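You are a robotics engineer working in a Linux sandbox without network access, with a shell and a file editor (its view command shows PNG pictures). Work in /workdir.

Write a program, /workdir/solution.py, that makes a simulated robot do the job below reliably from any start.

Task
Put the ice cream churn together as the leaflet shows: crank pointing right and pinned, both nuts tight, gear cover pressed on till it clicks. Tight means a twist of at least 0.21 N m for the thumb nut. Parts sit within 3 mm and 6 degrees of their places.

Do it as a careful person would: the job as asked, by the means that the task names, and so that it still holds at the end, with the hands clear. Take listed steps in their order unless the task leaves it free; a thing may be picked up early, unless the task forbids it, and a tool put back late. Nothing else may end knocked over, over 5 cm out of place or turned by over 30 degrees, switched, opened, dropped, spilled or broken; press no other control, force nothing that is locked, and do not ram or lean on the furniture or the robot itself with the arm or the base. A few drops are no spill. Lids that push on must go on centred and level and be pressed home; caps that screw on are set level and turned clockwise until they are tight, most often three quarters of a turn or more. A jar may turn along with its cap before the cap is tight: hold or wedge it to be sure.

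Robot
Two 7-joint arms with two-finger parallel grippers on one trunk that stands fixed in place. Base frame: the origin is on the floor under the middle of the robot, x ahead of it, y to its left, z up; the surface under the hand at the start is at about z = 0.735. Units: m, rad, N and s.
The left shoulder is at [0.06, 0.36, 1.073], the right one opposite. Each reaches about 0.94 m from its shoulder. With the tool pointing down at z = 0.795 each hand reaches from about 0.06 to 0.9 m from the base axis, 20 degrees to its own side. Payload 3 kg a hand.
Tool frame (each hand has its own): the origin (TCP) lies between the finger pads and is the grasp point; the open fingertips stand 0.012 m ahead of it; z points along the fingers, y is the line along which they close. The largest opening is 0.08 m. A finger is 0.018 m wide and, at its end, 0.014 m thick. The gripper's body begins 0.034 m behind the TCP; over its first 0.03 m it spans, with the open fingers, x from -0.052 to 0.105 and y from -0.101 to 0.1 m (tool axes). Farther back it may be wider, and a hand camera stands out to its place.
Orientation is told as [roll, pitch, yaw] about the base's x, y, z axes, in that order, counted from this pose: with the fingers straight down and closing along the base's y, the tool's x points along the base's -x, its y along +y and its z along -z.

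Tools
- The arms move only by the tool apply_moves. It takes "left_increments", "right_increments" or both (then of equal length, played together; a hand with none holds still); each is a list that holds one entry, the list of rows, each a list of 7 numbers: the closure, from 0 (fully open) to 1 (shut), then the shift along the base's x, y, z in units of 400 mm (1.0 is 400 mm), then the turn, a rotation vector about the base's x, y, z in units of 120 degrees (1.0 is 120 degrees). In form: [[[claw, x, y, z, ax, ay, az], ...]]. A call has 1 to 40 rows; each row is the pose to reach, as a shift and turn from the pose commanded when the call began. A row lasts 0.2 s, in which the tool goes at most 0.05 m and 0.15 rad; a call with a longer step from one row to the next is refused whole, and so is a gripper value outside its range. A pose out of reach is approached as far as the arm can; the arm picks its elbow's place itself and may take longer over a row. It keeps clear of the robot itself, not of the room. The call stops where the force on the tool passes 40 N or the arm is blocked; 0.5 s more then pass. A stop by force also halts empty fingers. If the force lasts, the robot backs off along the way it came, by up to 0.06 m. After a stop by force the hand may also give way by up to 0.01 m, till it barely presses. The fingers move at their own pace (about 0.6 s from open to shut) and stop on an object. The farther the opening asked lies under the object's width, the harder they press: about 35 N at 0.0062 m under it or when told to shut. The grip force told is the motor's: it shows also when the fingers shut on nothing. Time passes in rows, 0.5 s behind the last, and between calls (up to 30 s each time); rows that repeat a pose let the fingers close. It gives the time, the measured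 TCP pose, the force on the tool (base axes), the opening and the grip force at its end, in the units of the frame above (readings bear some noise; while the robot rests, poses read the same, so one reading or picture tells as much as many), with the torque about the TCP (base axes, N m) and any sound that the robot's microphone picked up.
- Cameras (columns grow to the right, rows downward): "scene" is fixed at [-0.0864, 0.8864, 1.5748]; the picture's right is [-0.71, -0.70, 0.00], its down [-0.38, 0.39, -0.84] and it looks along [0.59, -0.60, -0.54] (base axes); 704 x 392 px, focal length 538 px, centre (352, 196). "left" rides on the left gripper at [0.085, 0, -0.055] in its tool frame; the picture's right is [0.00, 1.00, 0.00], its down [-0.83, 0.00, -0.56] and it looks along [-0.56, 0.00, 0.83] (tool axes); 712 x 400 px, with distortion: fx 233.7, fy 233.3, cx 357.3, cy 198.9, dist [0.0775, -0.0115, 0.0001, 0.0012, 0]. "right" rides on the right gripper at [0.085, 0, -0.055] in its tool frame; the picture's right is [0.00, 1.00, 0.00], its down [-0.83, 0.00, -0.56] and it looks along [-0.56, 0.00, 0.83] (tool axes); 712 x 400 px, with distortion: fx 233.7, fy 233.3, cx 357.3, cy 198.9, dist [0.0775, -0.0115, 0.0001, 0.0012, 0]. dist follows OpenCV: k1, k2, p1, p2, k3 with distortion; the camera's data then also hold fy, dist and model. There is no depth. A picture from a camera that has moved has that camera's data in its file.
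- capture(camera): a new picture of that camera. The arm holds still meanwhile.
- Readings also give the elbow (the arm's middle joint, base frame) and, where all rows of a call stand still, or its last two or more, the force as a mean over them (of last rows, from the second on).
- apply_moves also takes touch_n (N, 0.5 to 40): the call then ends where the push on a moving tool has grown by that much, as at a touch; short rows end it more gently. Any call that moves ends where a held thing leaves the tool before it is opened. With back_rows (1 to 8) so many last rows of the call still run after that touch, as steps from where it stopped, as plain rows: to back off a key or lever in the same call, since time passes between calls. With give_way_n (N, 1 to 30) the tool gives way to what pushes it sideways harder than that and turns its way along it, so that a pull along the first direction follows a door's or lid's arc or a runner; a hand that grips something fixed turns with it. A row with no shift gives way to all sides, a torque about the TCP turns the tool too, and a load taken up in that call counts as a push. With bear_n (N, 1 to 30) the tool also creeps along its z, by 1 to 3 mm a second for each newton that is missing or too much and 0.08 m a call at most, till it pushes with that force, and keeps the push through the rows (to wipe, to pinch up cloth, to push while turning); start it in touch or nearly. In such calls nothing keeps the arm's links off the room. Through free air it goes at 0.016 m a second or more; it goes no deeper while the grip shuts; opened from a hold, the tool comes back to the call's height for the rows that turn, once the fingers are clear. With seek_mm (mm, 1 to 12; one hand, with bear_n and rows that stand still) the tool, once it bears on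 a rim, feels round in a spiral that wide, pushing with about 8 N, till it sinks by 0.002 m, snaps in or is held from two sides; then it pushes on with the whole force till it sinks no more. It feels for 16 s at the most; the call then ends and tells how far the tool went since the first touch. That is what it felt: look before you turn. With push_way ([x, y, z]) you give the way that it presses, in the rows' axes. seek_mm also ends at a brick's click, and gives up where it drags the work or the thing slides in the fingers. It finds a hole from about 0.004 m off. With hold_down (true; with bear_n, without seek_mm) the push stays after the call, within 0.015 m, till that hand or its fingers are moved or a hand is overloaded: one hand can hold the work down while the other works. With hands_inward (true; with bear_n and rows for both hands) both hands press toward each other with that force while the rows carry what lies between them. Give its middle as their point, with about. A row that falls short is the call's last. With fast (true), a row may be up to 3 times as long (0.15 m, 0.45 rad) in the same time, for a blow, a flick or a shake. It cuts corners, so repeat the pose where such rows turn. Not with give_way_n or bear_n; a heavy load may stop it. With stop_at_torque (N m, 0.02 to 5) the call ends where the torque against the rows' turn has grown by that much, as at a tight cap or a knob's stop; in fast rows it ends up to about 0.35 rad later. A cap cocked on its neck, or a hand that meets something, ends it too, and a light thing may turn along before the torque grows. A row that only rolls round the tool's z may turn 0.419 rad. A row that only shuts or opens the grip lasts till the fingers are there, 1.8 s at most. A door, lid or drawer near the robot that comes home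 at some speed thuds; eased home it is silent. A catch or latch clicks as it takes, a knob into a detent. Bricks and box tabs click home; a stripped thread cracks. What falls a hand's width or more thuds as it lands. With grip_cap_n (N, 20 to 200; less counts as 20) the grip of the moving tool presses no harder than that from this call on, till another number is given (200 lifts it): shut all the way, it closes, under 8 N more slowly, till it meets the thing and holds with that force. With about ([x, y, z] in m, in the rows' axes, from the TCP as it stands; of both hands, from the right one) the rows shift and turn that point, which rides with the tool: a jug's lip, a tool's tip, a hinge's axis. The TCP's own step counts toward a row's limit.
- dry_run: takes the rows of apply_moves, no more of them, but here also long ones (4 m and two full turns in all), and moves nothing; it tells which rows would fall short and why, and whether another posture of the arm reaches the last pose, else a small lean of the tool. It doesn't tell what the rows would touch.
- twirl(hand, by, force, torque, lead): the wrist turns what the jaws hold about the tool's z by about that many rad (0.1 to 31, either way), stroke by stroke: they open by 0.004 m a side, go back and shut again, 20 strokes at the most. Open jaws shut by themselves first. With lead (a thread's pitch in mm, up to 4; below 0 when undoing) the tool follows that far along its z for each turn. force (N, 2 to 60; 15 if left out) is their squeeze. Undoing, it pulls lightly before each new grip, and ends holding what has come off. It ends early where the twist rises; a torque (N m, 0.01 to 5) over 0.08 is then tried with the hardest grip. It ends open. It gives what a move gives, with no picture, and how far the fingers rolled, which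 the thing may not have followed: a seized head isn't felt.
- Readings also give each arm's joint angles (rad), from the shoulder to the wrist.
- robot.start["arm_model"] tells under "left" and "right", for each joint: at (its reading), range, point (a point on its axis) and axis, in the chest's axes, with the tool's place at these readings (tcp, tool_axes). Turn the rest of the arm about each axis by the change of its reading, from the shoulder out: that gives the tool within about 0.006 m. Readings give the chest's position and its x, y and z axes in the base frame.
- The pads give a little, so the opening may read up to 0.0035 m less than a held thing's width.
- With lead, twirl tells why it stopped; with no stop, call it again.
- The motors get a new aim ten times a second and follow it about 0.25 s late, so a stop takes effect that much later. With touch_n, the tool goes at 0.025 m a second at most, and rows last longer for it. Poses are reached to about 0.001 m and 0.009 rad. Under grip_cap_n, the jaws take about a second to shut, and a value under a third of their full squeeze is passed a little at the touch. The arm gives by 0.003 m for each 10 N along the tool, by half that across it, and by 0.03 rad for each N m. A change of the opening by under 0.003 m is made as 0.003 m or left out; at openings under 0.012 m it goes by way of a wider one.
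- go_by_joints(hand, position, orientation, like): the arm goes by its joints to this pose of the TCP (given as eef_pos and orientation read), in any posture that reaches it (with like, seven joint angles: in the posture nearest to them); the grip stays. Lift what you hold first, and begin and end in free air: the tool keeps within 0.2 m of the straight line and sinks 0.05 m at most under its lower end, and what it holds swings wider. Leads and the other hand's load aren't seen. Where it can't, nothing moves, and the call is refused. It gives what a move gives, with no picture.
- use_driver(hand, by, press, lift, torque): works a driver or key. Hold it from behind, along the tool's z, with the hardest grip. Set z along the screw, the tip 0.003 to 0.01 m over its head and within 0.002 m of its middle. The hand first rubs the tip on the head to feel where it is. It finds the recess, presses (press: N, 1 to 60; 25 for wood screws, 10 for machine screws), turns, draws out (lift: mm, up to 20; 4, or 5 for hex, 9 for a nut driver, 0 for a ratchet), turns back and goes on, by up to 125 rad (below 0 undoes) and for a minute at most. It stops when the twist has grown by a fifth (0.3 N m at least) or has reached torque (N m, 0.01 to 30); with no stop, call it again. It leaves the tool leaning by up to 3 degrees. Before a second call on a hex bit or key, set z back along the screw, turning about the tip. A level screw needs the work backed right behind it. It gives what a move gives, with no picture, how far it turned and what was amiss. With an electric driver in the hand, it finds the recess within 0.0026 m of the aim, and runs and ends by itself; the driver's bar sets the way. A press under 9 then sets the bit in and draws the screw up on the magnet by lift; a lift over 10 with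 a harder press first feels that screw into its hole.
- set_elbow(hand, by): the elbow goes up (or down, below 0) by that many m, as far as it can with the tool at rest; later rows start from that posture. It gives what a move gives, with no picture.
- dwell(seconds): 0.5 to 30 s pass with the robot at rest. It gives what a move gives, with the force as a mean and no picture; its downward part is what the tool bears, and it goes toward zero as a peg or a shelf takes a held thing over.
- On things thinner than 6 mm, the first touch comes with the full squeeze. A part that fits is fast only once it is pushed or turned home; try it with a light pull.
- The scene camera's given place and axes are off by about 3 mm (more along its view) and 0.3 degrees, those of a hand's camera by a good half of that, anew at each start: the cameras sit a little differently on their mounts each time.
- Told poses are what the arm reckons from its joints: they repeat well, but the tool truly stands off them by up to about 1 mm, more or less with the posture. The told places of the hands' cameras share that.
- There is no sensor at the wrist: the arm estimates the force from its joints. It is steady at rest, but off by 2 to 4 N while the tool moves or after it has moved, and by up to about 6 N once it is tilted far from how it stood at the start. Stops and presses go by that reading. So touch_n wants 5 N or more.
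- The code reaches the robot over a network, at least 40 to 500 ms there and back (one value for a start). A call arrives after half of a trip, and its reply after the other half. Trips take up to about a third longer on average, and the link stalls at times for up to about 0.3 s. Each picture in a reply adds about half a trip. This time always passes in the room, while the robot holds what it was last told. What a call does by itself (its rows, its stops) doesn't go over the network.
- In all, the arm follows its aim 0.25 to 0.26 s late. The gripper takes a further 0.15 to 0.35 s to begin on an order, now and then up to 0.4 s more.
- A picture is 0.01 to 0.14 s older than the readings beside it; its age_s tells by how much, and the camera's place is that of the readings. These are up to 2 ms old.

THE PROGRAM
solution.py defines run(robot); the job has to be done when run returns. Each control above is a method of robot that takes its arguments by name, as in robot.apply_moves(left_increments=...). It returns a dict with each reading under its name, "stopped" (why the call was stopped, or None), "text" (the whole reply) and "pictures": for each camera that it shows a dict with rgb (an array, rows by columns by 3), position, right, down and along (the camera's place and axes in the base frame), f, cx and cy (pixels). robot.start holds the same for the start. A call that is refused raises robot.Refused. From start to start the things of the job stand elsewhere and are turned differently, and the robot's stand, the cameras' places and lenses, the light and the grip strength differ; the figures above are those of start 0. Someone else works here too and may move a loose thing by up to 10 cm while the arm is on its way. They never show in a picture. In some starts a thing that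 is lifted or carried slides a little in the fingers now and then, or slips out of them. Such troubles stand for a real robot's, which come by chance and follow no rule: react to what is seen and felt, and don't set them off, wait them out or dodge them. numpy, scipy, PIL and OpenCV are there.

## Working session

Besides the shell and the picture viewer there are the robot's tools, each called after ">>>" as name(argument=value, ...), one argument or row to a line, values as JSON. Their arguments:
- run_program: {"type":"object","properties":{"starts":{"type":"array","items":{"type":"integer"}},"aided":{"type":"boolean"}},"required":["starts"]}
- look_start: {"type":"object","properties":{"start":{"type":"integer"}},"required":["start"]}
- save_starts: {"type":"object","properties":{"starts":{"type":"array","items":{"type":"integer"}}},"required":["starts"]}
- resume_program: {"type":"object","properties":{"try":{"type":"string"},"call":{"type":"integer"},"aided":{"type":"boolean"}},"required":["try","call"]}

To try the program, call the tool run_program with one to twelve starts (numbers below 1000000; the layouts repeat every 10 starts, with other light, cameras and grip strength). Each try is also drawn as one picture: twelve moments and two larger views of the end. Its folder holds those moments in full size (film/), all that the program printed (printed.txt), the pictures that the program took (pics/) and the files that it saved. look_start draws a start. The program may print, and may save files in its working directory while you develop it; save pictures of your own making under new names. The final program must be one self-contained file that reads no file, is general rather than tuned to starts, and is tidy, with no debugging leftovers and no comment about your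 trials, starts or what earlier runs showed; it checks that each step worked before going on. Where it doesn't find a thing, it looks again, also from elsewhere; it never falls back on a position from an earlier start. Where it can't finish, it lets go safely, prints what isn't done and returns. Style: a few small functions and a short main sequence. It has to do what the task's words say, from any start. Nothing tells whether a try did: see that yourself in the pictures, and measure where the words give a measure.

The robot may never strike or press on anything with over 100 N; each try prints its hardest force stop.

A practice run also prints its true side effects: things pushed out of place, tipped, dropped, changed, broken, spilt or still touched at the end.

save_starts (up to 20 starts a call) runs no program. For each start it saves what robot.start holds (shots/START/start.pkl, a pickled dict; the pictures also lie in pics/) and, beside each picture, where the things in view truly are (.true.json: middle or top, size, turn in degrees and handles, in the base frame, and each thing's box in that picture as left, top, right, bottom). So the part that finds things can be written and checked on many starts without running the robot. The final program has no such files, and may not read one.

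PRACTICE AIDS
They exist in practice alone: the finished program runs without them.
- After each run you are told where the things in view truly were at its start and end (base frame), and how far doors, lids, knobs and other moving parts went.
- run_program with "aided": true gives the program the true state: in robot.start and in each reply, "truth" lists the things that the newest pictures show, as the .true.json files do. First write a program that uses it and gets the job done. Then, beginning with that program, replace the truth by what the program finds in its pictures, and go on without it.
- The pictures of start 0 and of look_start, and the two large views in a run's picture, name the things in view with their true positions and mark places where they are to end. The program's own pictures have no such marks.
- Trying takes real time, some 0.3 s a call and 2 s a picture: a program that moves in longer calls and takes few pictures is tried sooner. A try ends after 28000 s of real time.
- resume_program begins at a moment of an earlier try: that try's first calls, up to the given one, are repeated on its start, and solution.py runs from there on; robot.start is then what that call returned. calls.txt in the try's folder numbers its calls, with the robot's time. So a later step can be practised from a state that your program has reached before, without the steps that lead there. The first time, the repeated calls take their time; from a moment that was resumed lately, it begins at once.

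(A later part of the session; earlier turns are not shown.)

```bash
cd /workdir; cat src/g_job.py
```

```text
# ---------------------------------------------------------------- the job

WORK_SPOT = pose(722, 80, TABLE)  # where both arms reach all over the tub
LOOKOUTS = [[pose(600, 400, 1000), pose(790, 280, 1000), pose(600, -60, 1000), pose(790, -200, 1000)],
            [pose(700, 520, 1000, -40), pose(780, 100, 1020, 40), pose(560, 200, 1000), pose(700, -380, 1000, 40),
             pose(780, -10, 1020, -40), pose(560, -220, 1000)]]
MISSES = [(0, 0, 0), (0, 0, 0), (1.3, 0, 1), (-1.3, 0, -1), (0, 1.3, 0), (0, -1.3, 0), *product((2, -2), (2, -2), [0])]
THREAD, NUT_TRAVEL, NUT_TORQUE = 1.25, 7.5, 0.35


class Job:
    def __init__(self, robot):
        self.arms, self.bench = [Arm(robot, 'left'), Arm(robot, 'right')], Bench()
        self.taken_at = None

    # -------- moving and looking

    def travel(self, arm, goal):
        """Sends the other arm home, then goes over the goal; an empty arm whose elbow has swung out goes by its home."""
        for one in sorted(self.arms, key=lambda one: one is arm):
            twisted = one.opening > 0 and np.abs(one.joints[[0, 2]]).max() > 1.2
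            if twisted or one is not arm and apart(one.aim, one.home)[0] > 5:
                self.cruise(one, one.home)
            if twisted:
                one.untwist()
        self.cruise(arm, goal)

    def cruise(self, arm, goal):
        """Rises, with its load, clear of all that stands, and goes over the goal."""
        parts = [p for p in self.bench.parts if p.local is not None]
        points = np.vstack([hand_points(80, 0, 0, 4)] + [moved(p.local, p.shape.cloud) for p in parts if p.base is arm])
        depth = -min((points @ H[2, :3]).min() for H in [arm.aim, *arm.path(goal)])
        tops = [moved(p.pose, p.shape.cloud)[:, 2].max() for p in parts if p.base is not arm]
        height = max(tops + [TABLE + 150]) + 14 + depth
        if arm.aim[2, 3] < height:
            arm.rise(height - arm.aim[2, 3], 25)
        arm.go(pose(z=max(0, height - goal[2, 3])) @ goal, 35)

    def easiest(self, hands):
        """The arm, and the one of these poses, that go together best."""
        return min(product(self.arms, hands), key=lambda pair: pair[0].strain(pair[1]))

    def look(self, arm):
        """A picture that shows nothing to have moved."""
        view = arm.look()
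        if self.bench.check(view):
            raise Setback('something has been moved')
        return view

    def close_views(self, point, height):
        """Pictures of a point from three sides, with the hand at that height or as near to it as there is room."""
        arm, relief, views = self.arms[int(point[1] < 50)], Relief(self.bench.obstacles()), []
        arm.opening = 80
        for turn in (-70, 0, 70):
            H = arm.drawn_in(pose(*point[:2], height, arm.bearing(pose(*point)) + turn - 20 * arm.sign) @ pose(-25))
            while relief.risk(pose(z=-15) @ H, 80, 0):
                H = pose(z=15) @ H
            self.travel(arm, H)
            arm.go(H, 15)
            views.append(arm.look())
        return views

    def seek(self, part):
        """Looks closely for a part near the place where it is thought to be."""
        part.lose()
        views = self.close_views(part.middle, TABLE + part.shape.high[2] + 55)
        self.bench.find(part, views, part.middle)
        if not part.lost:
            self.bench.measure_lean(part, views)

    def survey(self):
        """Looks over the table, and again from elsewhere, till no part is lost."""
        bench, views = self.bench, []
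        for lookouts in LOOKOUTS:
            for H in lookouts if bench.missing() else ():
                arm = self.arms[int(H[1, 3] < 50)]
                arm.opening = 80
                self.travel(arm, H)
                views.append(arm.look())
                bench.check(views[-1])
            missing = bench.missing()
            for part in missing + [bench.leaflet] * bench.leaflet.lost:
                bench.find(part, views)
            for part in missing:
                if part.tumbled and not part.lost and part is not bench.tub:
                    self.seek(part)

    # -------- taking and putting

    def approach(self, arm, part, grip):
        """Brings the open fingers round the part, measuring it on the way."""
        planned, H, turn = part.pose, part.pose @ grip, 2 * bool(part.figure.period)
        self.travel(arm, arm.drawn_in(pose(*H[:2, 3], TABLE + 200, yaw_of(H))))
        views = [self.look(arm)]
        self.bench.measure(part, views, (2, 2, 0, 0, 0, turn))
        self.cruise(arm, above(part.pose @ grip, 40))
        arm.go(above(part.pose @ grip, 40), 15)
        views.append(self.look(arm))
        if self.bench.measure(part, views, (1, 1, 0, 0, 0, turn)) < 0.35:
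            part.lose()
        if part.shape is GEAR and part.figure.period < 360:
            self.bench.measure_bore(part, views[-1])
        if part.lost or np.any(np.array(apart(planned, part.pose)) > (6, 10)):
            raise Setback(f'the {part.name} is not where it was')
        arm.go(above(part.pose @ grip, 22), 9)
        arm.lower(part.pose @ grip)

    def take(self, part, plan):
        arm = plan.arm
        arm.opening = min(80, plan.width + PICK_GAP)
        self.approach(arm, part, plan.grip)
        arm.set_jaws(0)
        if abs(arm.width - plan.width) > 3:
            part.lose()
            raise Setback(f'the {part.name} is not in the grip')
        self.taken_at = arm.aim
        part.hand_to(arm)
        part.local[1, 3] -= (part.local @ plan.grip)[1, 3]  # the closing fingers have centred it
        arm.rise(25, 6)

    def hover(self, part, place):
        """Brings the held part to a pose; gives a picture from there, which tells how it now lies in the hand."""
        arm = part.base
        arm.go(place @ inv(part.local), 15)
        view = arm.look()
        self.must_hold(part)
        if self.bench.measure_held(part, view) < 0.27:
            raise Setback(f'the {part.name} has swung in the fingers')
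        return view

    @staticmethod
    def must_hold(part):
        if part.base.width < 3:
            raise Setback(f'the {part.name} has slipped')

    @staticmethod
    def let_go(part, base):
        arm = part.base
        arm.move(arm.pose, 4)
        part.hand_to(base)
        arm.set_jaws(arm.width + PUT_GAP)
        arm.go(above(arm.aim, 30), 8)

    def put_down(self, part, H):
        """Lowers the hand toward a pose till the part that it holds stands on the table, and looks how it lies then."""
        arm = part.base
        self.travel(arm, H)
        self.must_hold(part)
        arm.go(pose(z=20 + part.shape.size / 4) @ H, 15)
        for _ in range(3):
            if arm.pose[2, 3] > H[2, 3] + 4:
                arm.move(pose(z=-6) @ H, 2.5, touch_n=6)
        self.let_go(part, None)
        self.seek(part)

    # -------- making room

    def shove(self, part):
        """Pushes a part along the table, to where there is more room or reach."""
        ways = list(pushes(self.arms, self.bench.obstacles(part), part))
        part.lose()
        if not ways:
            raise Setback(f'no way to get at the {part.name}')
        _, arm, start, shift = min(ways, key=itemgetter(0))
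        arm.opening = 3
        self.travel(arm, start)
        arm.go(pose(z=30) @ start, 15)
        arm.lower(start)
        arm.move(pose(*1.1 * shift) @ start, 4, touch_n=12)
        arm.move(pose(*-8 * unit(shift) + 2 * UP) @ arm.pose, 4)
        arm.rise(30, 8)
        part.pose = pose(*shift) @ part.pose
        self.seek(part)

    def pull(self, goals):
        """Slides the tub to the first of the goals to which an arm can take it."""
        tub = self.bench.tub
        for goal in goals:
            for _, arm, grip, width in sorted(tugs(self.arms, self.bench.obstacles(), tub, goal), key=itemgetter(0)):
                arm.opening = width + PICK_GAP
                self.approach(arm, tub, grip)
                tub.lose()
                arm.set_jaws(0)
                arm.go(goal @ grip, 6)
                arm.set_jaws(width + PICK_GAP)
                return arm.rise(70, 12)
        tub.lose()
        raise Setback('the tub is out of reach')

    def dislodge(self, part):
        """Frees a part that can't be taken up: slides the churn away if that is close by, or else shoves the part."""
        churn = self.bench.whole(self.bench.tub)
        if gaps([p.body for p in churn], outline([part.body])).min() > 60:
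            return self.shove(part)
        goals = np.array([pose(*60 * pose(yaw=a)[:3, 0]) @ churn[0].pose for a in range(0, 360, 20)])
        own, rest = (gaps(bodies, goals[:, :2, 3]) for bodies in ([part.body], self.bench.obstacles(part, *churn)))
        self.pull(goals[np.argsort(3 * (116 - rest).clip(0) - own)[:5]])

    def set_aside(self, part, *taken):
        """Moves a part to a free spot that is clear of the (shape, pose) pairs too."""
        obstacles = self.bench.obstacles(part)
        plan = Planner(self.arms, part, obstacles).aside(free_spots([*obstacles, *taken], part))
        if not plan:
            return self.dislodge(part)
        self.take(part, plan)
        self.put_down(part, plan.end @ plan.grip)

    def next_move(self, part, *without):
        planner = Planner(self.arms, part, self.bench.obstacles(part, *without))
        return planner.direct() or planner.roundabout(free_spots(self.bench.obstacles(part), part))

    def make_room(self, part):
        """Moves what keeps the hands from a part's seat or from the part."""
        if Planner(self.arms, part, self.bench.obstacles(part)).seats[1].min() == np.inf and not self.fetch():
            return
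        near = sorted(set(self.bench.movable()) - {part}, key=lambda p: np.linalg.norm(p.middle - part.middle))
        for neighbour in near[:3]:
            plan = self.next_move(part, neighbour)
            if plan:
                return self.set_aside(neighbour, (HAND, part.pose @ plan.grip), (HAND, plan.end @ plan.grip))
        self.dislodge(part)

    # -------- the steps

    def fetch(self):
        """Slides the tub to where it is worked on, after clearing its way; tells whether it is there."""
        tub = self.bench.tub
        if apart(tub.pose, WORK_SPOT)[0] < 12:
            return True
        way = np.linspace(tub.pose[:3, 3], WORK_SPOT[:3, 3], 5)
        for part in self.bench.movable():
            if gaps([part.body], way[1:, :2]).min() < 116:
                return self.set_aside(part, *[(TUB, pose(*p, yaw_of(tub.pose))) for p in way])
        self.pull([WORK_SPOT])

    def mount(self, part):
        """Makes one move that brings a part nearer to its seat; tells whether it sits there."""
        if part.lost:
            return self.inspect(part, self.close_views(part.target()[:3, 3], TABLE + 220))
        self.bench.prefer_upright(part)
        plan = self.next_move(part)
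        if not plan:
            return self.make_room(part)
        turn = inv(part.target()) @ plan.end
        if part.shape is FRAME and plan.final:
            self.centre_shaft(part)
        self.take(part, plan)
        if not plan.final:
            return self.put_down(part, plan.end @ plan.grip)
        self.insert(part, turn)
        self.let_go(part, part.parent)
        return self.inspect(part, [plan.arm.look()])

    def centre_shaft(self, frame):
        """Pinches the dasher's shaft into the tub's middle, so that the frame won't come to rest on its shoulder."""
        tub, dasher = self.bench.tub, self.bench.dasher
        for yaw in (0, 90):
            arm, H = self.easiest(tub.pose @ np.array([pose(z=142.5, yaw=a) for a in (yaw, yaw + 180)]))
            arm.opening, grip = 22, inv(tub.pose) @ H
            self.travel(arm, H)
            arm.go(pose(z=35) @ H, 15)
            self.bench.measure_churn(arm.look(), frame)
            arm.lower(tub.pose @ grip)
            arm.set_jaws(0)
            arm.set_jaws(22)
            arm.rise(30, 8)
        dasher.pose = tub.pose @ pose(z=dasher.pose[2, 3] - TABLE)

    def insert(self, part, turn):
        """Brings the held part gently to its seat; where it catches, it looks and aims anew."""
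        arm, depth = part.base, np.linalg.norm(part.entry)
        self.travel(arm, part.target(depth) @ turn @ inv(part.local))
        for x, y, yaw in MISSES:
            self.bench.measure_churn(self.hover(part, pose(z=22) @ part.target(depth) @ turn), part)
            miss = pose(0, x, y) if part.entry[0] else pose(x, y, 0, 180 * yaw / part.shape.size)
            grip, arm.heard = miss @ turn @ inv(part.local), False
            arm.go(part.target(depth + 3) @ grip, 4)
            arm.move(part.target(-4) @ grip, 1 + depth / 70, touch_n=6)
            if self.push_home(part):
                return
            arm.go(part.target(depth + 3) @ grip, 3)
        self.bench.tub.lose()
        raise Setback(f'the {part.name} does not go in')

    def push_home(self, part):
        """Pushes lightly and gives way sideways while the part gets on; tells whether it is home."""
        arm, way, short = part.base, (part.target() - part.target(1))[:3, 3], np.inf
        while part.short() < short - 1 and short > 1:
            short = part.short()
            self.must_hold(part)
            arm.bear(way, 8, give_way_n=1.5)
        if part.shape is not COVER or part.short() > part.catch:
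            return part.short() < part.catch and apart(part.pose, part.target())[0] < part.catch + 5
        for force in (20, 30, 30):
            if not arm.heard:
                arm.bear(way, force)
        return arm.heard

    def inspect(self, part, views):
        """Makes sure by pictures that the part sits on its seat."""
        least = 0.45 if part.lost else 0.3
        part.settle()
        if self.bench.measure(part, views, (0.7, 0.7, 0, 0, 0, 1.5 * bool(part.period))) < least:
            part.lose()
            raise Setback(f'the {part.name} is not on its seat')
        return True

    def tighten(self, nut):
        """Runs the nut down its stud, till a picture shows it down and the twist has risen or the hardest grip slips."""
        arm, H = self.easiest(pose(*nut.pose[:3, 3] + 17 * UP) @ nut.turns())
        arm.opening, down, stop, seen_down = 43, nut.seat[2, 3] - NUT_TRAVEL, '', 0
        self.travel(arm, H)
        for _ in range(9):
            arm.go(pose(z=30) @ H, 8)
            view = arm.look()
            self.bench.measure_churn(view, nut)
            if self.bench.measure(nut, [view], (0.2, 0.2, 3, 0, 0, 0)) < 0.3:
                nut.lose()
                break
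            seen_down = seen_down + 1 if nut.local[2, 3] < down + 1.5 else 0
            if seen_down > (0 if 'twist' in stop else 2):
                return True
            arm.lower(pose(*nut.pose[:3, 3] + 17 * UP, yaw_of(H)))
            stop = arm.twirl(by=31, lead=THREAD, torque=NUT_TORQUE)
            run = THREAD * abs(arm.reply['fingers rolled']) / 2 / np.pi
            nut.local = pose(*nut.seat[:2, 3], max(down, nut.local[2, 3] - run))
            arm.rise(30, 8)
        raise Setback('the nut does not go down')

    def advance(self, part):
        """Does the next thing that a part needs; tells whether it is done."""
        if part is self.bench.tub:
            return self.fetch()
        return (part.mounted or self.mount(part)) and (part.shape is not NUT or self.tighten(part))

    # -------- setbacks

    def recover(self):
        """Empties the hands: what is still held goes back to where it was taken, what has slipped is lost."""
        for part in self.bench.parts:
            if part.base in self.arms and part.base.width > 3:
                with suppress(Setback):
                    self.put_down(part, self.taken_at)
            if part.base in self.arms:
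                part.lose()
        for arm in self.arms:
            if arm.opening == 0:
                arm.set_jaws(arm.width + 10)

    def achieve(self, part):
        """Works on a part till it is done; tells whether it is."""
        for _ in range(16):
            try:
                self.survey()
                if self.bench.tub.lost:
                    raise Setback('the tub is nowhere to be seen')
                if self.advance(part):
                    return True
            except Setback as setback:
                print(f'{part.name}: {setback}')
                self.recover()
        return False

    def park(self):
        for arm in self.arms:
            with suppress(Setback):
                self.cruise(arm, arm.home)


def run(robot):
    job = Job(robot)
    parts = job.bench.parts
    for i, part in enumerate(parts):
        if not job.achieve(part):
            print('Not done:', ', '.join(p.name for p in parts[i:]))
            break
    job.park()
```

```bash
cd /workdir; cat src/a_geom.py src/b_see.py
```

```text
"""Puts the ice cream churn together in the order of its leaflet. Units: mm, degrees and N."""
from contextlib import suppress
from dataclasses import dataclass
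from functools import cache, cached_property
from itertools import product
from operator import itemgetter

import cv2
import numpy as np
from scipy.ndimage import gaussian_filter1d
from scipy.spatial import cKDTree
from scipy.spatial.transform import Rotation

TABLE, NEAR, FAR, RIGHT, LEFT = 735.0, 515, 1100, -500, 640  # the table's height, and the part of it that is searched
UP = np.array([0.0, 0.0, 1.0])


# ---------------------------------------------------------------- geometry

def pose(x=0.0, y=0.0, z=0.0, yaw=0.0, pitch=0.0, roll=0.0):
    T = np.eye(4)
    T[:3, :3] = Rotation.from_euler('xyz', [roll, pitch, yaw], degrees=True).as_matrix()
    T[:3, 3] = x, y, z
    return T


def inv(T):
    return np.linalg.inv(T)


def moved(T, points):
    return np.asarray(points, float) @ T[:3, :3].T + T[:3, 3]


def unit(v):
    return v / (np.linalg.norm(v, axis=-1, keepdims=True) + 1e-12)


def wrap(angle, period=360):
    return (angle + period / 2) % period - period / 2


def yaw_of(T):
    return np.degrees(np.arctan2(-T[..., 0, 1], T[..., 1, 1]))


def apart(A, B):
    """The distance and the angle between two poses."""
    return np.linalg.norm(A[:3, 3] - B[:3, 3]), np.degrees(Rotation.from_matrix(A[:3, :3].T @ B[:3, :3]).magnitude())


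def line(a, b, step):
    """Points on a segment, each with its direction."""
    a, b = np.array(a, float), np.array(b, float)
    n = max(1, round(np.linalg.norm(b - a) / step))
    return np.c_[a + np.outer((np.arange(n) + 0.5) / n, b - a), np.tile(unit(b - a), (n, 1))]


class Box:
    def __init__(self, colour, x, y, z, at=pose()):
        self.colour, self.at = colour, at
        self.low, self.high = np.array([x, y, z], float).T

    def distance(self, p):
        return np.maximum(self.low - p, p - self.high).max(axis=-1)

    def edges(self, step, eye):
        corners = [np.where([i & 1, i & 2, i & 4], self.high, self.low) for i in range(8)]
        return [line(corners[i], corners[i | bit], step) for i in range(8) for bit in (1, 2, 4) if not i & bit]


class Tube:
    """A tube round z, or its sector within `arc` degrees of x. Two outer radii make it a cone."""

    def __init__(self, colour, inner, outer, z, at=pose(), arc=180):
        self.colour, self.at, self.arc, self.z = colour, at, np.radians(arc), z
        self.inner, self.outer = inner, np.ones(2) * outer
        self.slope = (self.outer[1] - self.outer[0]) / (z[1] - z[0])
        r = self.outer.max()
        self.low, self.high = np.array([-r, -r, z[0]]), np.array([r, r, z[1]])

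    def distance(self, p):
        r, up = np.hypot(p[..., 0], p[..., 1]), p[..., 2] - self.z[0]
        d = np.maximum((r - self.outer[0] - self.slope * up) / np.hypot(1, self.slope),
                       np.maximum(-up, p[..., 2] - self.z[1]))
        if self.inner:
            d = np.maximum(d, self.inner - r)
        if self.arc < np.pi:
            d = np.maximum(d, np.abs(p[..., 1]) * np.cos(self.arc) - p[..., 0] * np.sin(self.arc))
        return d

    def edges(self, step, eye):
        def at(r, a, z):
            return np.stack([r * np.cos(a), r * np.sin(a), z + 0 * a], -1)
        found, ends = [], [-self.arc, self.arc] if self.arc < np.pi else []
        for radii in [self.outer, [self.inner] * 2] if self.inner else [self.outer]:
            n = max(12, round(2 * self.arc * max(radii) / step))
            a = self.arc * (2 * (np.arange(n) + 0.5) / n - 1)
            found += [np.c_[at(r, a, z), at(1, a + np.pi / 2, 0)] for r, z in zip(radii, self.z)]
            found += [line(at(radii[0], a, self.z[0]), at(radii[1], a, self.z[1]), step) for a in ends]
        found += [line(at(self.inner, a, z), at(r, a, z), step) for a in ends for r, z in zip(self.outer, self.z)]
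        grazing = (self.outer[0] + self.slope * (eye[2] - self.z[0])) / (np.hypot(eye[0], eye[1]) + 1e-9)
        for side in (-1, 1) if abs(grazing) < 1 else ():
            a = np.arctan2(eye[1], eye[0]) + side * np.arccos(grazing)
            if np.cos(a) >= np.cos(self.arc):
                outline = line(at(self.outer[0], a, self.z[0]), at(self.outer[1], a, self.z[1]), step)
                found.append(outline * [1, 1, 1, 2, 2, 2])
        return found


class Shape:
    """A union of solids, less those without a colour."""

    def __init__(self, *solids):
        self.solids = [s for s in solids if s.colour]
        self.holes = [s for s in solids if not s.colour]
        corners = np.vstack([moved(s.at, [np.where([i & 1, i & 2, i & 4], s.high, s.low) for i in range(8)])
                             for s in self.solids])
        self.low, self.high = corners.min(axis=0), corners.max(axis=0)
        self.size = np.linalg.norm(self.high - self.low)
        self.step = np.clip(self.size / 70, 1.2, 3.0)

    @staticmethod
    def distances(solids, p):
        return [s.distance((p - s.at[:3, 3]) @ s.at[:3, :3]) for s in solids]

    def distance(self, p):
        d = np.min(self.distances(self.solids, p), axis=0)
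        return np.maximum(d, -np.min(self.distances(self.holes, p), axis=0)) if self.holes else d

    def meets(self, p):
        p = p[((p > self.low - 1) & (p < self.high + 1)).all(axis=1)]
        return len(p) > 0 and self.distance(p).min() < 0.5

    def colours(self, p):
        return np.array([s.colour for s in self.solids])[np.argmin(self.distances(self.solids, p), axis=0)]

    def edges(self, eye):
        """Points and directions of the creases, and of the outlines as seen from `eye`."""
        points, ways = [], []
        for s in self.solids + self.holes:
            e = np.vstack(s.edges(self.step, moved(inv(s.at), eye)))
            points.append(moved(s.at, e[:, :3]))
            ways.append(e[:, 3:] @ s.at[:3, :3].T)
        points, ways = np.vstack(points), np.vstack(ways)
        outline, ways = np.linalg.norm(ways, axis=1) > 1.5, unit(ways)
        u = unit(np.cross(ways, [0.31, 0.17, 0.93]))
        a = np.arange(16)[:, None, None] * np.pi / 8
        filled = (self.distance(points + 0.6 * (u * np.cos(a) + np.cross(ways, u) * np.sin(a))) < 0).sum(axis=0)
        keep = (filled > 1) & (filled < 15) & (outline | (np.abs(filled - 8) > 1))
        return points[keep], ways[keep]

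    def hides(self, points, eye):
        way, t = unit(eye - points), np.full(len(points), 0.7)
        hidden, live = np.zeros(len(points), bool), np.arange(len(points))
        end = np.linalg.norm(eye - points, axis=1)
        for _ in range(45):
            d = self.distance(points[live] + way[live] * t[live, None])
            hidden[live] = d < -0.15
            t[live] += np.maximum(d, 0.8)
            live = live[~hidden[live] & (t[live] < end[live])]
            if not len(live):
                break
        return hidden

    @cache
    def skin(self, step, margin=0.0):
        """Points on the surface, or `margin` off it, and their normals."""
        axes = [np.arange(a - margin - step / 3, b + margin + step, step) for a, b in zip(self.low, self.high)]
        p = np.stack(np.meshgrid(*axes), -1).reshape(-1, 3)
        p = p[np.abs(self.distance(p) - margin) < 0.7 * step]
        for _ in range(3):
            normal = unit(np.stack([self.distance(p + e) - self.distance(p - e) for e in 0.05 * np.eye(3)], -1))
            p = p - normal * (self.distance(p) - margin)[:, None]
        keep = np.abs(self.distance(p) - margin) < 0.1
        return p[keep], normal[keep]

    @cached_property
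    def cloud(self):
        return self.skin(max(1.5, self.size / 200))[0]

    @cached_property
    def middle(self):
        return (self.cloud.min(axis=0) + self.cloud.max(axis=0)) / 2

    def resting(self, pitch, roll):
        """Its pose when it is tipped by these angles and lies on the origin."""
        tip = pose(pitch=pitch, roll=roll)
        points = moved(tip, self.cloud)
        low, high = points.min(axis=0), points.max(axis=0)
        return pose(*-(low + high)[:2] / 2, -low[2]) @ tip


# ---------------------------------------------------------------- pictures

# Red over green, blue over green and green, as logarithms and relative to the table; then their spreads.
COLOURS = {
    'table': ((0.00, 0.00, -0.15), (0.04, 0.04, 0.6)), 'paper': ((0.19, 0.14, 0.2), (0.05, 0.05, 0.3)),
    'cream': ((0.14, 0.10, -0.1), (0.05, 0.05, 0.5)), 'white': ((0.15, 0.19, 0.1), (0.05, 0.05, 0.4)),
    'steel': ((0.14, 0.17, -0.5), (0.06, 0.06, 0.6)), 'black': ((0.16, 0.19, -0.95), (0.06, 0.06, 0.42)),
    'red': ((1.05, 0.10, -0.8), (0.25, 0.12, 0.8)), 'brown': ((0.45, -0.05, -0.7), (0.12, 0.10, 0.6)),
    'wood': ((0.50, -0.32, -0.7), (0.13, 0.17, 0.7)), 'brass': ((0.30, -0.42, -0.2), (0.10, 0.25, 0.6)),
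    'blue': ((-0.40, 0.43, -0.3), (0.12, 0.09, 0.7))}


def tints(rgb):
    red, green, blue = np.moveaxis(np.log(rgb + 8), -1, 0)
    return np.stack([red - green, blue - green, green], -1)


class View:
    """A picture with its camera's pose; `fix` corrects the camera's seat on the hand, `green` is the table's tint."""

    def __init__(self, picture, fix=pose(), green=0, screens=()):
        self.image, self.green = picture['rgb'].astype(np.float32), green
        u, _, vt = np.linalg.svd(np.array([picture['right'], picture['down'], picture['along']]).T)
        told = pose(*1000 * np.array(picture['position']))
        told[:3, :3] = u @ vt
        self.pose, self.screens = told @ fix, list(screens)
        self.eye = self.pose[:3, 3]
        self.focal = np.array([picture['f'], picture.get('fy', picture['f'])])
        self.centre = np.array([picture['cx'], picture['cy']]) - 0.5
        self.dist = picture.get('dist', np.zeros(5))

    def project(self, points):
        q = (points - self.eye) @ self.pose[:3, :3]
        x, y = (np.clip(q[..., i] / np.maximum(q[..., 2], 1), -1.7, 1.7) for i in (0, 1))
        k1, k2, p1, p2, k3 = self.dist
        r2 = x * x + y * y
        gain = 1 + r2 * (k1 + r2 * (k2 + r2 * k3))
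        return self.centre + self.focal * np.stack([x * gain + 2 * p1 * x * y + p2 * (r2 + 2 * x * x),
                                                    y * gain + 2 * p2 * x * y + p1 * (r2 + 2 * y * y)], -1)

    def inside(self, uv, margin=4):
        return ((uv > margin) & (uv < np.array(self.image.shape[1::-1]) - 1 - margin)).all(axis=-1)

    def sees(self, points, things):
        """Which of the points are in the picture, and behind none of the (shape, pose) pairs."""
        seen = self.inside(self.project(points))
        for shape, T in [*self.screens, *things]:
            eye, p = moved(inv(T), self.eye), moved(inv(T), points)
            middle, way = (shape.low + shape.high) / 2, unit(p - eye)
            near = np.linalg.norm(np.cross(middle - eye, way), axis=1) < np.linalg.norm(shape.high - middle)
            if (seen & near).any():
                seen[seen & near] = ~shape.hides(p[seen & near], eye)
        return seen

    def pixels(self, points):
        """Rows and columns; what is outside the picture lands on its border."""
        uv = self.project(points).round().astype(int)
        return uv[..., 1].clip(0, self.image.shape[0] - 1), uv[..., 0].clip(0, self.image.shape[1] - 1)

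    @cached_property
    def likeness(self):
        """For each of the colours, how like it each pixel is, from 0 to 1."""
        seen = tints(cv2.GaussianBlur(self.image, (0, 0), 0.7)) - self.green
        misfit = np.array([(((seen - mean) / spread) ** 2).sum(axis=-1) for mean, spread in COLOURS.values()])
        misfit /= 2.8 ** (self.image > 249).sum(axis=-1)  # glare hides the colour
        likeness = np.exp(0.5 * (misfit.min(axis=0).clip(0, 10) - misfit))
        likeness[1] = cv2.morphologyEx(likeness[1], cv2.MORPH_CLOSE, np.ones((41, 41)))  # paper, with what is printed on it
        return likeness

    def open_pixels(self, things):
        """The pixels that show none of the (shape, pose) pairs."""
        covered = np.ones(self.image.shape[:2], np.uint8)
        covered[1:-1, 1:-1] = 0
        for shape, T in [*self.screens, *things]:
            for solid in shape.solids:
                rim = moved(T @ solid.at, np.vstack(solid.edges(8, UP))[:, :3])
                if ((rim - self.eye) @ self.pose[:3, 2] > 30).any():
                    cv2.fillConvexPoly(covered, cv2.convexHull(self.project(rim).round().astype(np.int32)), 1)
        return cv2.dilate(covered, np.ones((5, 5))) == 0

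    def steps(self, uv, normal, reach):
        """The clearest steps of colour along each normal: their offsets in pixels and weights from 0 to 1."""
        s = np.arange(-reach - 2, reach + 2.1, 0.5)
        along = normal[:, None, ::-1] * [1, -1]
        grids = [(uv[:, None] + s[:, None] * normal[:, None] + t * along).astype(np.float32) for t in (-1.2, 0, 1.2)]
        colour = sum(cv2.remap(self.image, g, None, cv2.INTER_LINEAR, borderMode=cv2.BORDER_REPLICATE) for g in grids) / 3
        slope = 2 * np.linalg.norm(gaussian_filter1d(colour, 1.2, axis=1, order=1), axis=2)
        a, b, c = slope[:, :-2], slope[:, 1:-1], slope[:, 2:]
        contrast = b / (colour[:, 1:-1].mean(axis=2) + 40)
        weight = np.where((b > a) & (b >= c), contrast ** 2 / (contrast ** 2 + 0.06 ** 2), 0)
        offset = s[1:-1] + 0.25 * (a - c) / np.minimum(a - 2 * b + c, -1e-6)
        best = np.argsort(-weight, axis=1)[:, :2 + reach // 2]
        return np.take_along_axis(offset, best, 1).clip(-99, 99), np.take_along_axis(weight, best, 1)


def nudge(change, frame):
    """The motion that shifts along and turns about the axes of `frame`."""
    step = pose(*change[:3])
    step[:3, :3] = Rotation.from_rotvec(change[3:], degrees=True).as_matrix()
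    return frame @ step @ inv(frame)


def measure(view, points, ways, frame, reach):
    """Steps near the projected edges, and how a nudge would move each edge along its normal."""
    uv = view.project(points)
    along = view.project(points + 0.1 * ways) - uv
    normal = unit(along)[:, ::-1] * [1, -1]
    slopes = [((view.project(moved(nudge(e, frame), points)) - uv) * normal).sum(axis=1) / 0.01
              for e in 0.01 * np.eye(6)]
    return (*view.steps(uv, normal, reach), np.stack(slopes, 1))


def match(offset, weight, shift, sigma):
    """For each edge point, the fit of the step that suits a shift best, and its offset."""
    fits = weight * np.exp(-0.5 * ((offset - shift[..., None]) / sigma) ** 2)
    best = fits.argmax(axis=-1)[..., None]
    return np.take_along_axis(fits, best, -1)[..., 0], np.take_along_axis(offset + 0 * fits, best, -1)[..., 0]


def visible_edges(view, things, others, centre, within):
    """The things' edge points within a distance of `centre` that the view shows, and their directions."""
    points, ways = [], []
    for shape, T in things:
        p, w = shape.edges(moved(inv(T), view.eye))
        points.append(moved(T, p))
        ways.append(w @ T[:3, :3].T)
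    points, ways = np.vstack(points), np.vstack(ways)
    keep = np.linalg.norm(points - centre, axis=1) < within
    keep &= np.linalg.norm(np.cross(ways, unit(points - view.eye)), axis=1) > 0.25
    keep[keep] = view.sees(points[keep], [*things, *others])
    return points[keep], ways[keep]


def fit(things, views, frame, spread, others=(), within=999):
    """Fits the edges of (shape, pose) pairs to the views, within `spread` along and about the axes of `frame`.

    Returns the motion that does so, and the share of the edges that the pictures then bear out.
    """
    spread, total, motion, quality = np.array(spread, float), np.zeros(6), pose(), 0.0
    for wide in (True, False):
        placed, found = [(shape, motion @ T) for shape, T in things], []
        for view in views:
            points, ways = visible_edges(view, placed, others, frame[:3, 3], within)
            if len(points) > 5:
                found.append(measure(view, points, ways, frame, 16 if wide else 4))
        if not found:
            return motion, 0.0
        offset, weight, slopes = (np.concatenate(x) for x in zip(*found))
        slopes, starts = slopes * spread, [np.zeros(6)]
        if wide:
            tries = np.random.default_rng(0).normal(size=(1200, 6)) * np.linspace(0, 1.3, 1200)[:, None]
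            few = slice(None, None, 1 + len(offset) // 250)
            scores = match(offset[few], weight[few], tries @ slopes[few].T, 1.6)[0].sum(axis=1)
            starts = tries[np.argsort(-scores)[:8]] * (spread > 0)
        quality = -1
        for start in starts:
            for sigma in (2, 2, 1.5, 1.5, 1.2, 1, 1, 0.8, 0.8, 0.8) if wide else (1,) * 3 + (0.8,) * 8:
                fits, target = match(offset, weight, slopes @ start, sigma)
                start = np.linalg.solve(slopes.T * fits @ slopes + 4 * np.eye(6), slopes.T * fits @ target - 4 * total)
            if fits.mean() > quality:
                quality, change = fits.mean(), start
        motion, total = nudge(change * spread, frame) @ motion, total + change
    return motion, quality


def spin(yaws):
    return Rotation.from_rotvec(yaws[:, None] * UP, degrees=True)


@cache
class Figure:
    """A shape as it lies on the table, tipped by two angles: points on it, and a ring of points round it."""
    ways = np.array([pose(yaw=a, pitch=b)[:3, 2] for b in (8, 22, 36, 50, 65) for a in range(0, 360, 30)])

    def __init__(self, shape, period, pitch, roll):
        rng, tip = np.random.default_rng(0), pose(pitch=pitch, roll=roll)
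        skin, normals = shape.skin(max(1.5, shape.size / 200))
        self.period, self.rest = period if pitch % 180 == 0 else 360, shape.resting(pitch, roll)
        points, normals, names = moved(self.rest, skin), moved(tip, normals), shape.colours(skin)
        self.radius = np.ptp(points[:, :2], axis=0).max() / 2

        ring = rng.uniform(points.min(axis=0) - 9, points.max(axis=0) + 9, (20000, 3)) * [1, 1, 0]
        footprint = cKDTree(points[:, :2])
        gap, nearest = footprint.query(ring[:, :2], distance_upper_bound=9)
        keep = np.flatnonzero(np.abs(gap - 4 - self.radius / 60) < 1.2)[:60]
        self.ring, self.outward = ring[keep], unit((ring[keep] - points[nearest[keep]]) * [1, 1, 0])
        beside = [points[i, 2] for i in footprint.query_ball_point(self.ring[:, :2], gap[keep] + 3)]
        self.ring[:, 2], self.rise = [z.min() for z in beside], np.outer([np.ptp(z) for z in beside], UP)

        telling = np.where(names == 'mirror', normals[:, 2] > 0.6, normals[:, 2] > -0.9)
        colours = np.array([list(COLOURS).index(name.replace('mirror', 'steel')) for name in names])
        odds = telling * (1 + 2 * normals[:, 2].clip(0)) / np.sqrt(np.bincount(colours, telling)[colours] + 1)
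        pick = rng.choice(len(points), 200, p=odds / odds.sum())
        self.points, self.colours, self.main = points[pick], colours[pick], np.bincount(colours, telling).argmax()
        shown = np.array([(normals[pick] @ way).clip(0) * ~shape.hides(skin[pick], 1e3 * way @ tip[:3, :3]) for way in self.ways])
        shown /= 1 + 2 * normals[pick, 2].clip(0)
        self.shares = shown / (shown.sum(axis=1, keepdims=True) + 0.02 * shown.sum(axis=1).max())

    def at(self, place):
        return pose(*place[:2], TABLE, place[2]) @ self.rest

    def place(self, T):
        T = T @ inv(self.rest)
        return np.array([*T[:2, 3], yaw_of(T)])

    def score(self, places, views, masks):
        """For rows of x, y and yaw: how well the open pixels suit the figure (1 at best), and how many views of it they make."""
        turns, origins = spin(places[:, 2]), np.c_[places[:, :2], np.full(len(places), TABLE)]
        points, ring = (origins[:, None] + p @ turns.inv().as_matrix() for p in (self.points, self.ring))
        sums = np.zeros((4, len(places)))
        for view, mask in zip(views, masks):
            eye = turns.inv().apply(view.eye - origins)
            behind = ((eye[:, None] - self.ring) * self.outward).sum(axis=-1, keepdims=True) < 0
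            on, off = view.pixels(points), view.pixels(ring + behind * self.rise)
            shown = self.shares[((eye - self.points.mean(axis=0)) @ self.ways.T).argmax(axis=1)] * mask[on]
            clear = mask[off] / len(self.ring)
            terms = shown * view.likeness[(self.colours, *on)], shown, clear * (view.likeness[0][off] - view.likeness[self.main][off]), clear
            sums += np.array([t.sum(axis=1) for t in terms]) * (400 / np.linalg.norm(eye, axis=1).clip(400)) ** 2
        alike, shown, bare, clear = sums
        return alike / (shown + 0.2) + 0.5 * (bare / (clear + 0.2) - 1), shown

    def search(self, views, masks, low, high):
        """The likeliest places between two rows of x, y and yaw, the best first."""
        rng, points = np.random.default_rng(0), self.points[self.colours == self.main]
        spots = np.mgrid[low[0]:high[0]:4, low[1]:high[1]:4, 0:1].reshape(3, -1).T + (TABLE + points[:, 2].mean()) * UP
        seen = [(mask[view.pixels(spots)], view.likeness[self.main][view.pixels(spots)]) for view, mask in zip(views, masks)]
        odds = (sum(shown * alike for shown, alike in seen) / sum((shown for shown, _ in seen), 0.5)) ** 3 + 1e-9
        yaws = rng.uniform(low[2], high[2], 3000)
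        tries = rng.choice(spots, 3000, p=odds / odds.sum()) - spin(yaws).apply(rng.choice(points, 3000))
        tries, scale = np.c_[tries[:, :2], yaws], np.array([self.radius, self.radius, 57])
        for wobble in (0.25, 0.18, 0.12, 0.08, 0.05, 0.03, 0):
            tries = tries.clip(low, high)
            tries, best = tries[np.argsort(-self.score(tries, views, masks)[0])], []
            while len(tries) and len(best) < 8 + 100 * wobble:
                best.append(tries[0])
                tries = tries[np.linalg.norm(wrap(tries - tries[0], np.array([1e4, 1e4, self.period or 1])) / scale, axis=1) > 0.5]
            tries = np.vstack([best, *(best + wobble * scale * rng.normal(size=(24, len(best), 3)))])
        return np.array(best)
```

```bash
cd /workdir; cat src/c_parts.py src/d_arm.py
```

```text
# ---------------------------------------------------------------- parts
# A part's axes are those of the finished churn: x away from the robot, y to the left.

TUB = Shape(
    Tube('wood', 78.2, 85.7, (0, 117)), Tube('wood', 0, 78.3, (0, 14)), Tube('mirror', 41.6, 44.3, (0, 26)),
    *[Box('mirror', (45.4, 79), (-1.5, 1.5), (0, 83), pose(yaw=a)) for a in (61, 119, -61, -119)],
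    *[Box('red', (-25.7, 25.7), (81.3, 109), (120, 128), pose(yaw=a)) for a in (0, 180)],
    *[Tube('mirror', 0, 4, (127.9, 148.3), pose(y=y)) for y in (-97, 97)])
CAN = Shape(Tube('mirror', 37, 37.7, (0, 98)), Tube('steel', 35.6, 37.1, (0, 98)), Tube('steel', 0, 35.7, (0, 3)))
DASHER = Shape(
    Tube('mirror', 0, 4.8, (0, 111)), Box('mirror', (-3.5, 3.5), (-3.5, 3.5), (110.9, 126)),
    *[Box('cream', (-33.5, 33.5), (-2.2, 2.2), z, pose(yaw=a)) for a in (0, 90) for z in ((0, 8), (36, 43), (68, 75))],
    *[Box('cream', (26, 33.5), (-2.2, 2.2), (0, 75), pose(yaw=a)) for a in (0, 90, 180, 270)])
LID = Shape(Tube('white', 5.9, 41.5, (0, 10.7)), Tube('white', 5.9, 12.9, (10.6, 22)))
PACK = Shape(Tube('blue', 47.6, 74, (0, 90.5), pose(-61), arc=55), Tube('white', 0, 11.3, (90.4, 109.5)))
FRAME = Shape(
    Box('red', (-16, 16), (-84.1, 84.1), (0, 8)), Box('red', (-69, 46.5), (-10.6, 10.6), (0, 19)),
    *[Box('red', (-26, 26), (84, 110.8), (0, 8), pose(yaw=a)) for a in (0, 180)],
    Tube('red', 0, 22.8, (0, 20.5)), Tube(None, 0, 18.8, (8, 20.6)),
    Box('steel', (-106, -68.9), (-6, 6), (7, 19)), Tube(None, 0, 2.7, (6.9, 19.1), pose(-96.3)),
    *[Tube(None, 0, r, (-0.1, 8.1), pose(y=y)) for y, r in ((97, 4.5), (-97, 4.5), (0, 5.8))])
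NUT = Shape(Tube('brass', 4.5, 13, (5, 18)), Tube('brass', 4.5, 8, (0, 5.1)))
GEAR = Shape(
    Tube('brass', 0, 15, (0, 7.7)), Tube('brass', 0, 9, (7.6, 26)), Box(None, (-3.9, 3.9), (-3.9, 3.9), (-0.1, 26.1)),
    *[Box('brass', (-17.5, 17.5), (-1, 1), (0, 7.7), pose(yaw=22.5 * i + 3)) for i in range(8)])
COVER = Shape(Tube('black', 0, 19, (0, 4.1)), Tube('black', 0, 22.6, (4, 23)), Tube('black', 0, (22.6, 21.2), (23, 24.5)))
CRANK = Shape(
    Tube('red', 0, 12.4, (-16, 0), pose(pitch=90)), Box(None, (-16.1, 0.1), (-6.5, 6.5), (-6.5, 6.5)),
    Box('red', (-12.5, -4.5), (-70, -10), (-6.5, 6.5)),
    *[Tube('brown', 0, r, x, pose(y=-70, pitch=90))
      for r, x in ((12, (-60, -25)), ((12, 8.6), (-25, -14.5)), (8.6, (-14.5, -2)))])
PIN = Shape(Tube('mirror', 0, (0.8, 2), (0, 4.5)), Tube('mirror', 0, 2, (4.4, 20.4)), Tube('brass', 0, 7, (20.3, 35.8)))
HOLDER = Shape(Tube('brown', 0, 17, (0, 4)), Tube('brown', 0, 10.8, (3.9, 19.6)))
LEAFLET = Shape(Box('paper', (0, 2), (-210, 210), (0, 297), pose(pitch=27)))
HAND = Shape(
    Box('hand', (-22, 22), (-102, 102), (34, 110)), Box('hand', (-32, 32), (-102, 102), (55, 110)),
    Box('hand', (-112, -72), (-16, 16), (44, 86)), Box('hand', (-85, -20), (-10, 10), (65, 100)),
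    Box('hand', (30, 54), (-18, 18), (44, 83)), Tube('hand', 0, 48, (110, 200)), Box('hand', (-40, 40), (-90, 90), (110, 170)))


@cache
def fingers(opening):
    return Shape(*[Box('hand', (-wide, wide), (opening / 2, opening / 2 + thick), z, pose(yaw=a)) for a in (0, 180)
                   for wide, thick, z in ((9.5, 14, (-12, 0)), (11, 17, (0, 12)), (11, 23, (12, 24)), (11, 29, (24, 40)))])


class PadOutlines:
    """The edges of the open pads that stand out best in the hand's camera."""
    low, high = np.zeros(3), np.ones(3)
    corners = np.array([[-6.05, 43.26, -11.94], [-7.21, 50.39, -11.09], [-9.46, 49.04, 4.66], [8.91, 48.39, 5.28],
                        [10.13, 43.12, 4.5]])

    def edges(self, eye):
        e = np.vstack([line(0.9 * a + 0.1 * b, 0.1 * a + 0.9 * b, 0.7)
                       for c in (self.corners, self.corners * [1, -1, 1]) for a, b in zip(c, c[1:])])
        return e[:, :3], e[:, 3:]

    def hides(self, points, eye):
        return np.zeros(len(points), bool)


UPRIGHT, SIDE, OVER = (0, 0), (90, 0), (180, 0)  # ways to lie on the table, as pitch and roll


@dataclass(eq=False)
class Part:
    name: str
    shape: Shape
    period: int = 360         # the turn after which it is the same again; 0 for round parts
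    parent: 'Part' = None     # what it goes onto
    seat: np.ndarray = None   # where it comes to rest there
    entry: tuple = ()         # the shift from that place to where it stands free
    catch: float = 0          # once it is this near to its seat, nothing can hold it up
    pinches: tuple = ()       # where it can be held: a pose with y from pad to pad, the width there, and a cost
    rests: tuple = (UPRIGHT,)  # the ways in which it can lie
    sway: tuple = ()          # one of these ways, and a tilt from which it drops into it
    sag: float = 0            # the roll at which it hangs on its seat
    base: object = None       # the part or the arm that carries it
    local: np.ndarray = None  # its pose there, or in the room
    figure: Figure = None     # how it lies on the table
    lost: bool = True
    tumbled: bool = False     # whether it may lie in another way than it did

    @property
    def pose(self):
        return self.base.pose @ self.local if self.base else self.local

    @pose.setter
    def pose(self, T):
        self.local = inv(self.base.pose) @ T if self.base else T

    @property
    def body(self):
        return self.shape, self.pose

    @property
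    def middle(self):
        return moved(self.pose, self.shape.middle)

    @property
    def mounted(self):
        return isinstance(self.base, Part)

    def target(self, off=0.0):
        """Its seat in the room, or a pose so far out along the way to it."""
        return self.parent.pose @ self.seat @ pose(*off * unit(np.array(self.entry)))

    def short(self):
        """How far it still is from its seat along that way."""
        return (inv(self.target()) @ self.pose)[:3, 3] @ unit(np.array(self.entry))

    def hand_to(self, base):
        T, self.base = self.pose, base
        self.pose = T

    def lose(self):
        self.hand_to(None)
        self.lost = self.tumbled = True

    def settle(self):
        """Takes the part to rest on its seat, but for the play that it has there."""
        off = pose() if self.lost else inv(self.target()) @ self.pose
        self.base, self.lost = self.parent, False
        self.local = self.seat @ pose(*off[:2, 3], 0, wrap(yaw_of(off), self.period) if self.period else 0, 0, self.sag)

    def turns(self):
        return np.array([pose(yaw=a) for a in range(0, 360, self.period or 15)])


def across(z, width, yaws=(0,), cost=0.0, x=0.0, y=0.0):
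    return [(pose(x, y, z, yaw), width, cost) for yaw in yaws]


def churn():
    """The parts in the order of the leaflet."""
    any_way, all_round = (UPRIGHT, SIDE, OVER), range(0, 180, 15)
    tub = Part('tub', TUB, 180)
    can = Part('can', CAN, 0, tub, pose(z=14), (0, 0, 104), 8,
               across(85, 76) + across(50, 76, cost=2) + across(13, 76, cost=6), (UPRIGHT, SIDE))
    dasher = Part('dasher', DASHER, 90, can, pose(z=4), (0, 0, 96), 20,
                  across(117, 9) + across(99, 10, all_round[1:6], 2) + across(30, 50, [45], 8, 15, 15),
                  (UPRIGHT, (-45, 90)))
    lid = Part('lid', LID, 0, can, pose(z=91), (0, 0, 41), 4.5, across(16, 26))
    packs = [Part('pack', PACK, 360, tub, pose(yaw=a) @ pose(61, 0, 14), (0, 0, 104), 9, across(101, 22.5, all_round),
                  (UPRIGHT, SIDE, (-90, 0))) for a in (0, 180)]
    frame = Part('frame', FRAME, 360, tub, pose(z=128), (0, 0, 21), 0.9,
                 across(11, 21, x=-37) + across(11, 21, cost=2, x=-58) + across(13, 12, cost=8, x=-82)
                 + across(11, 32, [90], 8, y=42) + across(11, 32, [90], 8, y=-42))
    nuts = [Part('nut', NUT, 0, frame, pose(0, y, 15.5), (0, 0, 6), 3, across(12, 27) + across(8, 27, cost=2),
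                 (*any_way, (45, 0)), (SIDE, 18)) for y in (97, -97)]
    gear = Part('gear', GEAR, 90, frame, pose(z=8), (0, 0, 13), 5,
                across(18.5, 17.5, all_round[:6]) + across(4, 35, cost=4), (UPRIGHT, (115, 0), OVER), (UPRIGHT, 43))
    cover = Part('cover', COVER, 0, frame, pose(z=16.5), (0, 0, 18), 7, across(15, 45) + across(10, 45, cost=2),
                 any_way, (SIDE, 12))
    crank = Part('crank', CRANK, 360, frame, pose(-70, 0, 13), (-39, 0, 0), 4,
                 across(0, 9, [90], 0, -8.5, -27) + across(0, 24, [0], 2, -50, -70), any_way, sag=4)
    pin = Part('pin', PIN, 0, frame, pose(-96.3, 0, -0.5), (0, 0, 21), 10, across(28.5, 14), (SIDE, OVER), (SIDE, 24))
    return [tub, can, dasher, lid, *packs, frame, *nuts, gear, cover, crank, pin]


# ---------------------------------------------------------------- arms

CAMERA = pose(-85, 0, 55, 90, 0, 145.77)  # where it is meant to sit on the hand
GIVE = np.array([0.2, 0.2, 0.65])         # how far the tool stays behind the arm's aim, for each N on it


def above(H, height):
    """The pose from which the hand comes down to this one with no sideways sweep of its fingers."""
    return pose(*height * unit(UP - H[2, 1] * H[:3, 1])) @ H


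class Setback(Exception):
    """A step went wrong and may be tried again."""


class Arm:
    """One arm. A hand's pose has its origin at the TCP, z up the fingers and the camera toward -x."""

    def __init__(self, robot, side):
        self.robot, self.side, self.sign = robot, side, 1 if side == 'left' else -1
        self.shoulder, self.home = np.array([60, 360 * self.sign, 1073]), pose(470, 400 * self.sign, 1060)
        self.opening, self.bias, self.heard = 80, np.zeros(3), False
        self.read(robot.start)
        self.calibrate(robot.start['pictures'][side])

    def read(self, reply):
        position, angles, width, self.joints, self.force = (np.array(reply[f'{self.side}_{name}']) for name in (
            'eef_pos', 'orientation', 'gripper_width', 'joint angles', 'ft_force'))
        self.pose = pose(*1000 * position + self.bias, *np.degrees(angles[::-1]))
        self.reply, self.width, self.wrist = reply, 1000 * width, np.degrees(self.joints[6])
        self.heard |= 'heard' in reply

    def locate(self, picture):
        """Takes the hand's pose from that of its camera; in free air the arm's aim is there too."""
        H = View(picture).pose @ inv(CAMERA)
        self.bias += H[:3, 3] - self.pose[:3, 3]
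        self.pose = self.aim = H

    def calibrate(self, picture):
        """Finds how the camera truly sits from the outlines of the open finger pads, and how it shows the table."""
        self.locate(picture)
        view, H = View(picture), self.pose
        guesses = [H @ pose(d, 0, -d) @ inv(H) for d in (0, 3, -3)]
        fits = [(g, *fit([(PadOutlines(), g @ H)], [view], H, (1.5, 1.5, 1.5, 0, 0, 0))) for g in guesses]
        guess, motion, _ = max(fits, key=lambda f: f[2])
        self.fix = inv(view.pose) @ inv(motion @ guess) @ view.pose
        table = np.array(list(product(range(540, 900, 6), range(-400, 500, 6), [TABLE])))
        pixels = view.image[view.pixels(table[view.inside(view.project(table))])]
        self.green = np.median(tints(pixels), axis=0) - [0, 0, 0.05]

    def look(self):
        picture = self.robot.capture(camera=self.side)['pictures'][self.side]
        self.locate(picture)
        return View(picture, self.fix, self.green, [(fingers(round(self.width) - 2), self.pose @ pose(z=-1))])

    # -------- reach

    def bearing(self, H):
        away = H[..., :2, 3] - self.shoulder[:2]
        return np.degrees(np.arctan2(away[..., 1], away[..., 0]))

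    def slack(self, H):
        """How much farther the arm could stretch at these poses."""
        x, y, z = np.einsum('...ji,...j->i...', H[..., :3, :3], self.shoulder - H[..., :3, 3])
        return 719 - np.hypot(z - 207, np.hypot(x, y) - 88)

    def strain(self, H):
        """What it costs to stand at these poses: little in the middle of the arm's ranges, infinite beyond them."""
        turn, slack = wrap(yaw_of(H) - self.bearing(H) + 45 * self.sign), self.slack(H)
        lean, roll = np.degrees([np.arccos(H[..., 2, 2].clip(-1, 1)), np.arcsin(np.abs(H[..., 2, 1]).clip(0, 1))])
        across = -self.sign * (H[..., 1, 3] + 207 * H[..., 1, 2])  # how far the wrist is on the other arm's side
        beyond = (slack < 7) | (np.abs(turn) > 150 - lean / 2) | (lean > 51) | (roll > 35) | (across > 170)
        cost = np.abs(turn - 45 * self.sign) / 120 + (30 - slack).clip(0) / 12 + (lean + roll) / 32 + across.clip(0) / 100
        return np.where(beyond, np.inf, cost)

    def drawn_in(self, H):
        while self.slack(H) < 2:
            H = pose(*unit(self.shoulder - H[:3, 3])) @ H
        return H

    # -------- moving

    def numbers(self, H, wrist):
        """x, y, z, yaw, pitch and roll; the yaw is counted so that the last joint is within half a turn of `wrist`."""
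        roll, pitch, yaw = Rotation.from_matrix(H[:3, :3]).as_euler('xyz', degrees=True)
        middle = self.bearing(H) + wrist * self.sign
        return np.array([*H[:3, 3], middle + wrap(yaw - middle), pitch, roll])

    def path(self, goal, step=35):
        start = self.numbers(self.aim, self.wrist)
        end = self.numbers(goal, self.wrist if apart(self.aim, goal)[1] < 10 else -45)
        count = int(max(np.linalg.norm(end[:3] - start[:3]) / step, np.linalg.norm(end[3:] - start[3:]) / 7)) + 1
        return [pose(*n) for n in np.linspace(start, end, count + 1)[1:]]

    def row(self, H):
        turn = Rotation.from_matrix(H[:3, :3] @ self.aim[:3, :3].T).as_rotvec(degrees=True)
        return np.r_[1 - self.opening / 80, (H[:3, 3] - self.aim[:3, 3]) / 400, turn / 120].tolist()

    def play(self, path, **options):
        """Runs one call along the poses; tells why it ended early, if it did."""
        try:
            self.read(self.robot.apply_moves(**{self.side + '_increments': [[self.row(H) for H in path]]}, **options))
        except self.robot.Refused as refusal:
            raise Setback(refusal) from None
        stop = self.reply['stopped'] or next((key for key in self.reply if 'out of reach' in key), None)
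        self.aim = self.pose if stop else path[-1]
        return stop

    def move(self, goal, step=35, **options):
        """Goes straight to the pose, or as nearly as the arm reaches, by `step` mm a row."""
        path = [self.drawn_in(H) for H in self.path(goal, step)]
        turn = sum(apart(A, B)[1] for A, B in zip(path, path[1:]))
        for piece in np.array_split(path, int(max(len(path) / 39, turn / 140)) + 1):
            stop = self.play(piece, **options)
            if stop:
                return stop

    def go(self, goal, step, **options):
        stop = self.move(goal, step, **options)
        if stop:
            raise Setback(stop)

    def rise(self, height, step):
        self.go(pose(z=height) @ self.aim, step)

    def lower(self, goal):
        """Comes down the last bit by feel; it may touch just short of the pose."""
        if self.move(goal, 4, touch_n=8) and apart(self.pose, goal)[0] > 3.5:
            raise Setback('the hand has met something')

    def bear(self, way, force, **options):
        """Pushes that way with a force, and keeps it up."""
        if not self.play([self.aim] * 10, bear_n=force, push_way=way.tolist(), **options):
            self.aim = pose(*way * np.clip(-self.force @ way, 0, force) * GIVE) @ self.pose

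    def untwist(self):
        """Takes the arm's usual posture, at its home."""
        with suppress(self.robot.Refused):
            self.read(self.robot.go_by_joints(hand=self.side, position=(self.home[:3, 3] / 1000).tolist(),
                                              orientation=[0, 0, 0], like=[0, -0.4, 0, 2.4, 0, 1.1, 0]))
        self.aim = self.pose

    def twirl(self, **options):
        self.read(self.robot.twirl(hand=self.side, **options))
        self.aim, self.opening = self.pose, min(80, self.width)
        return self.reply['stopped'] or ''

    def set_jaws(self, opening):
        self.opening = min(80, opening)
        self.play([self.aim])
```

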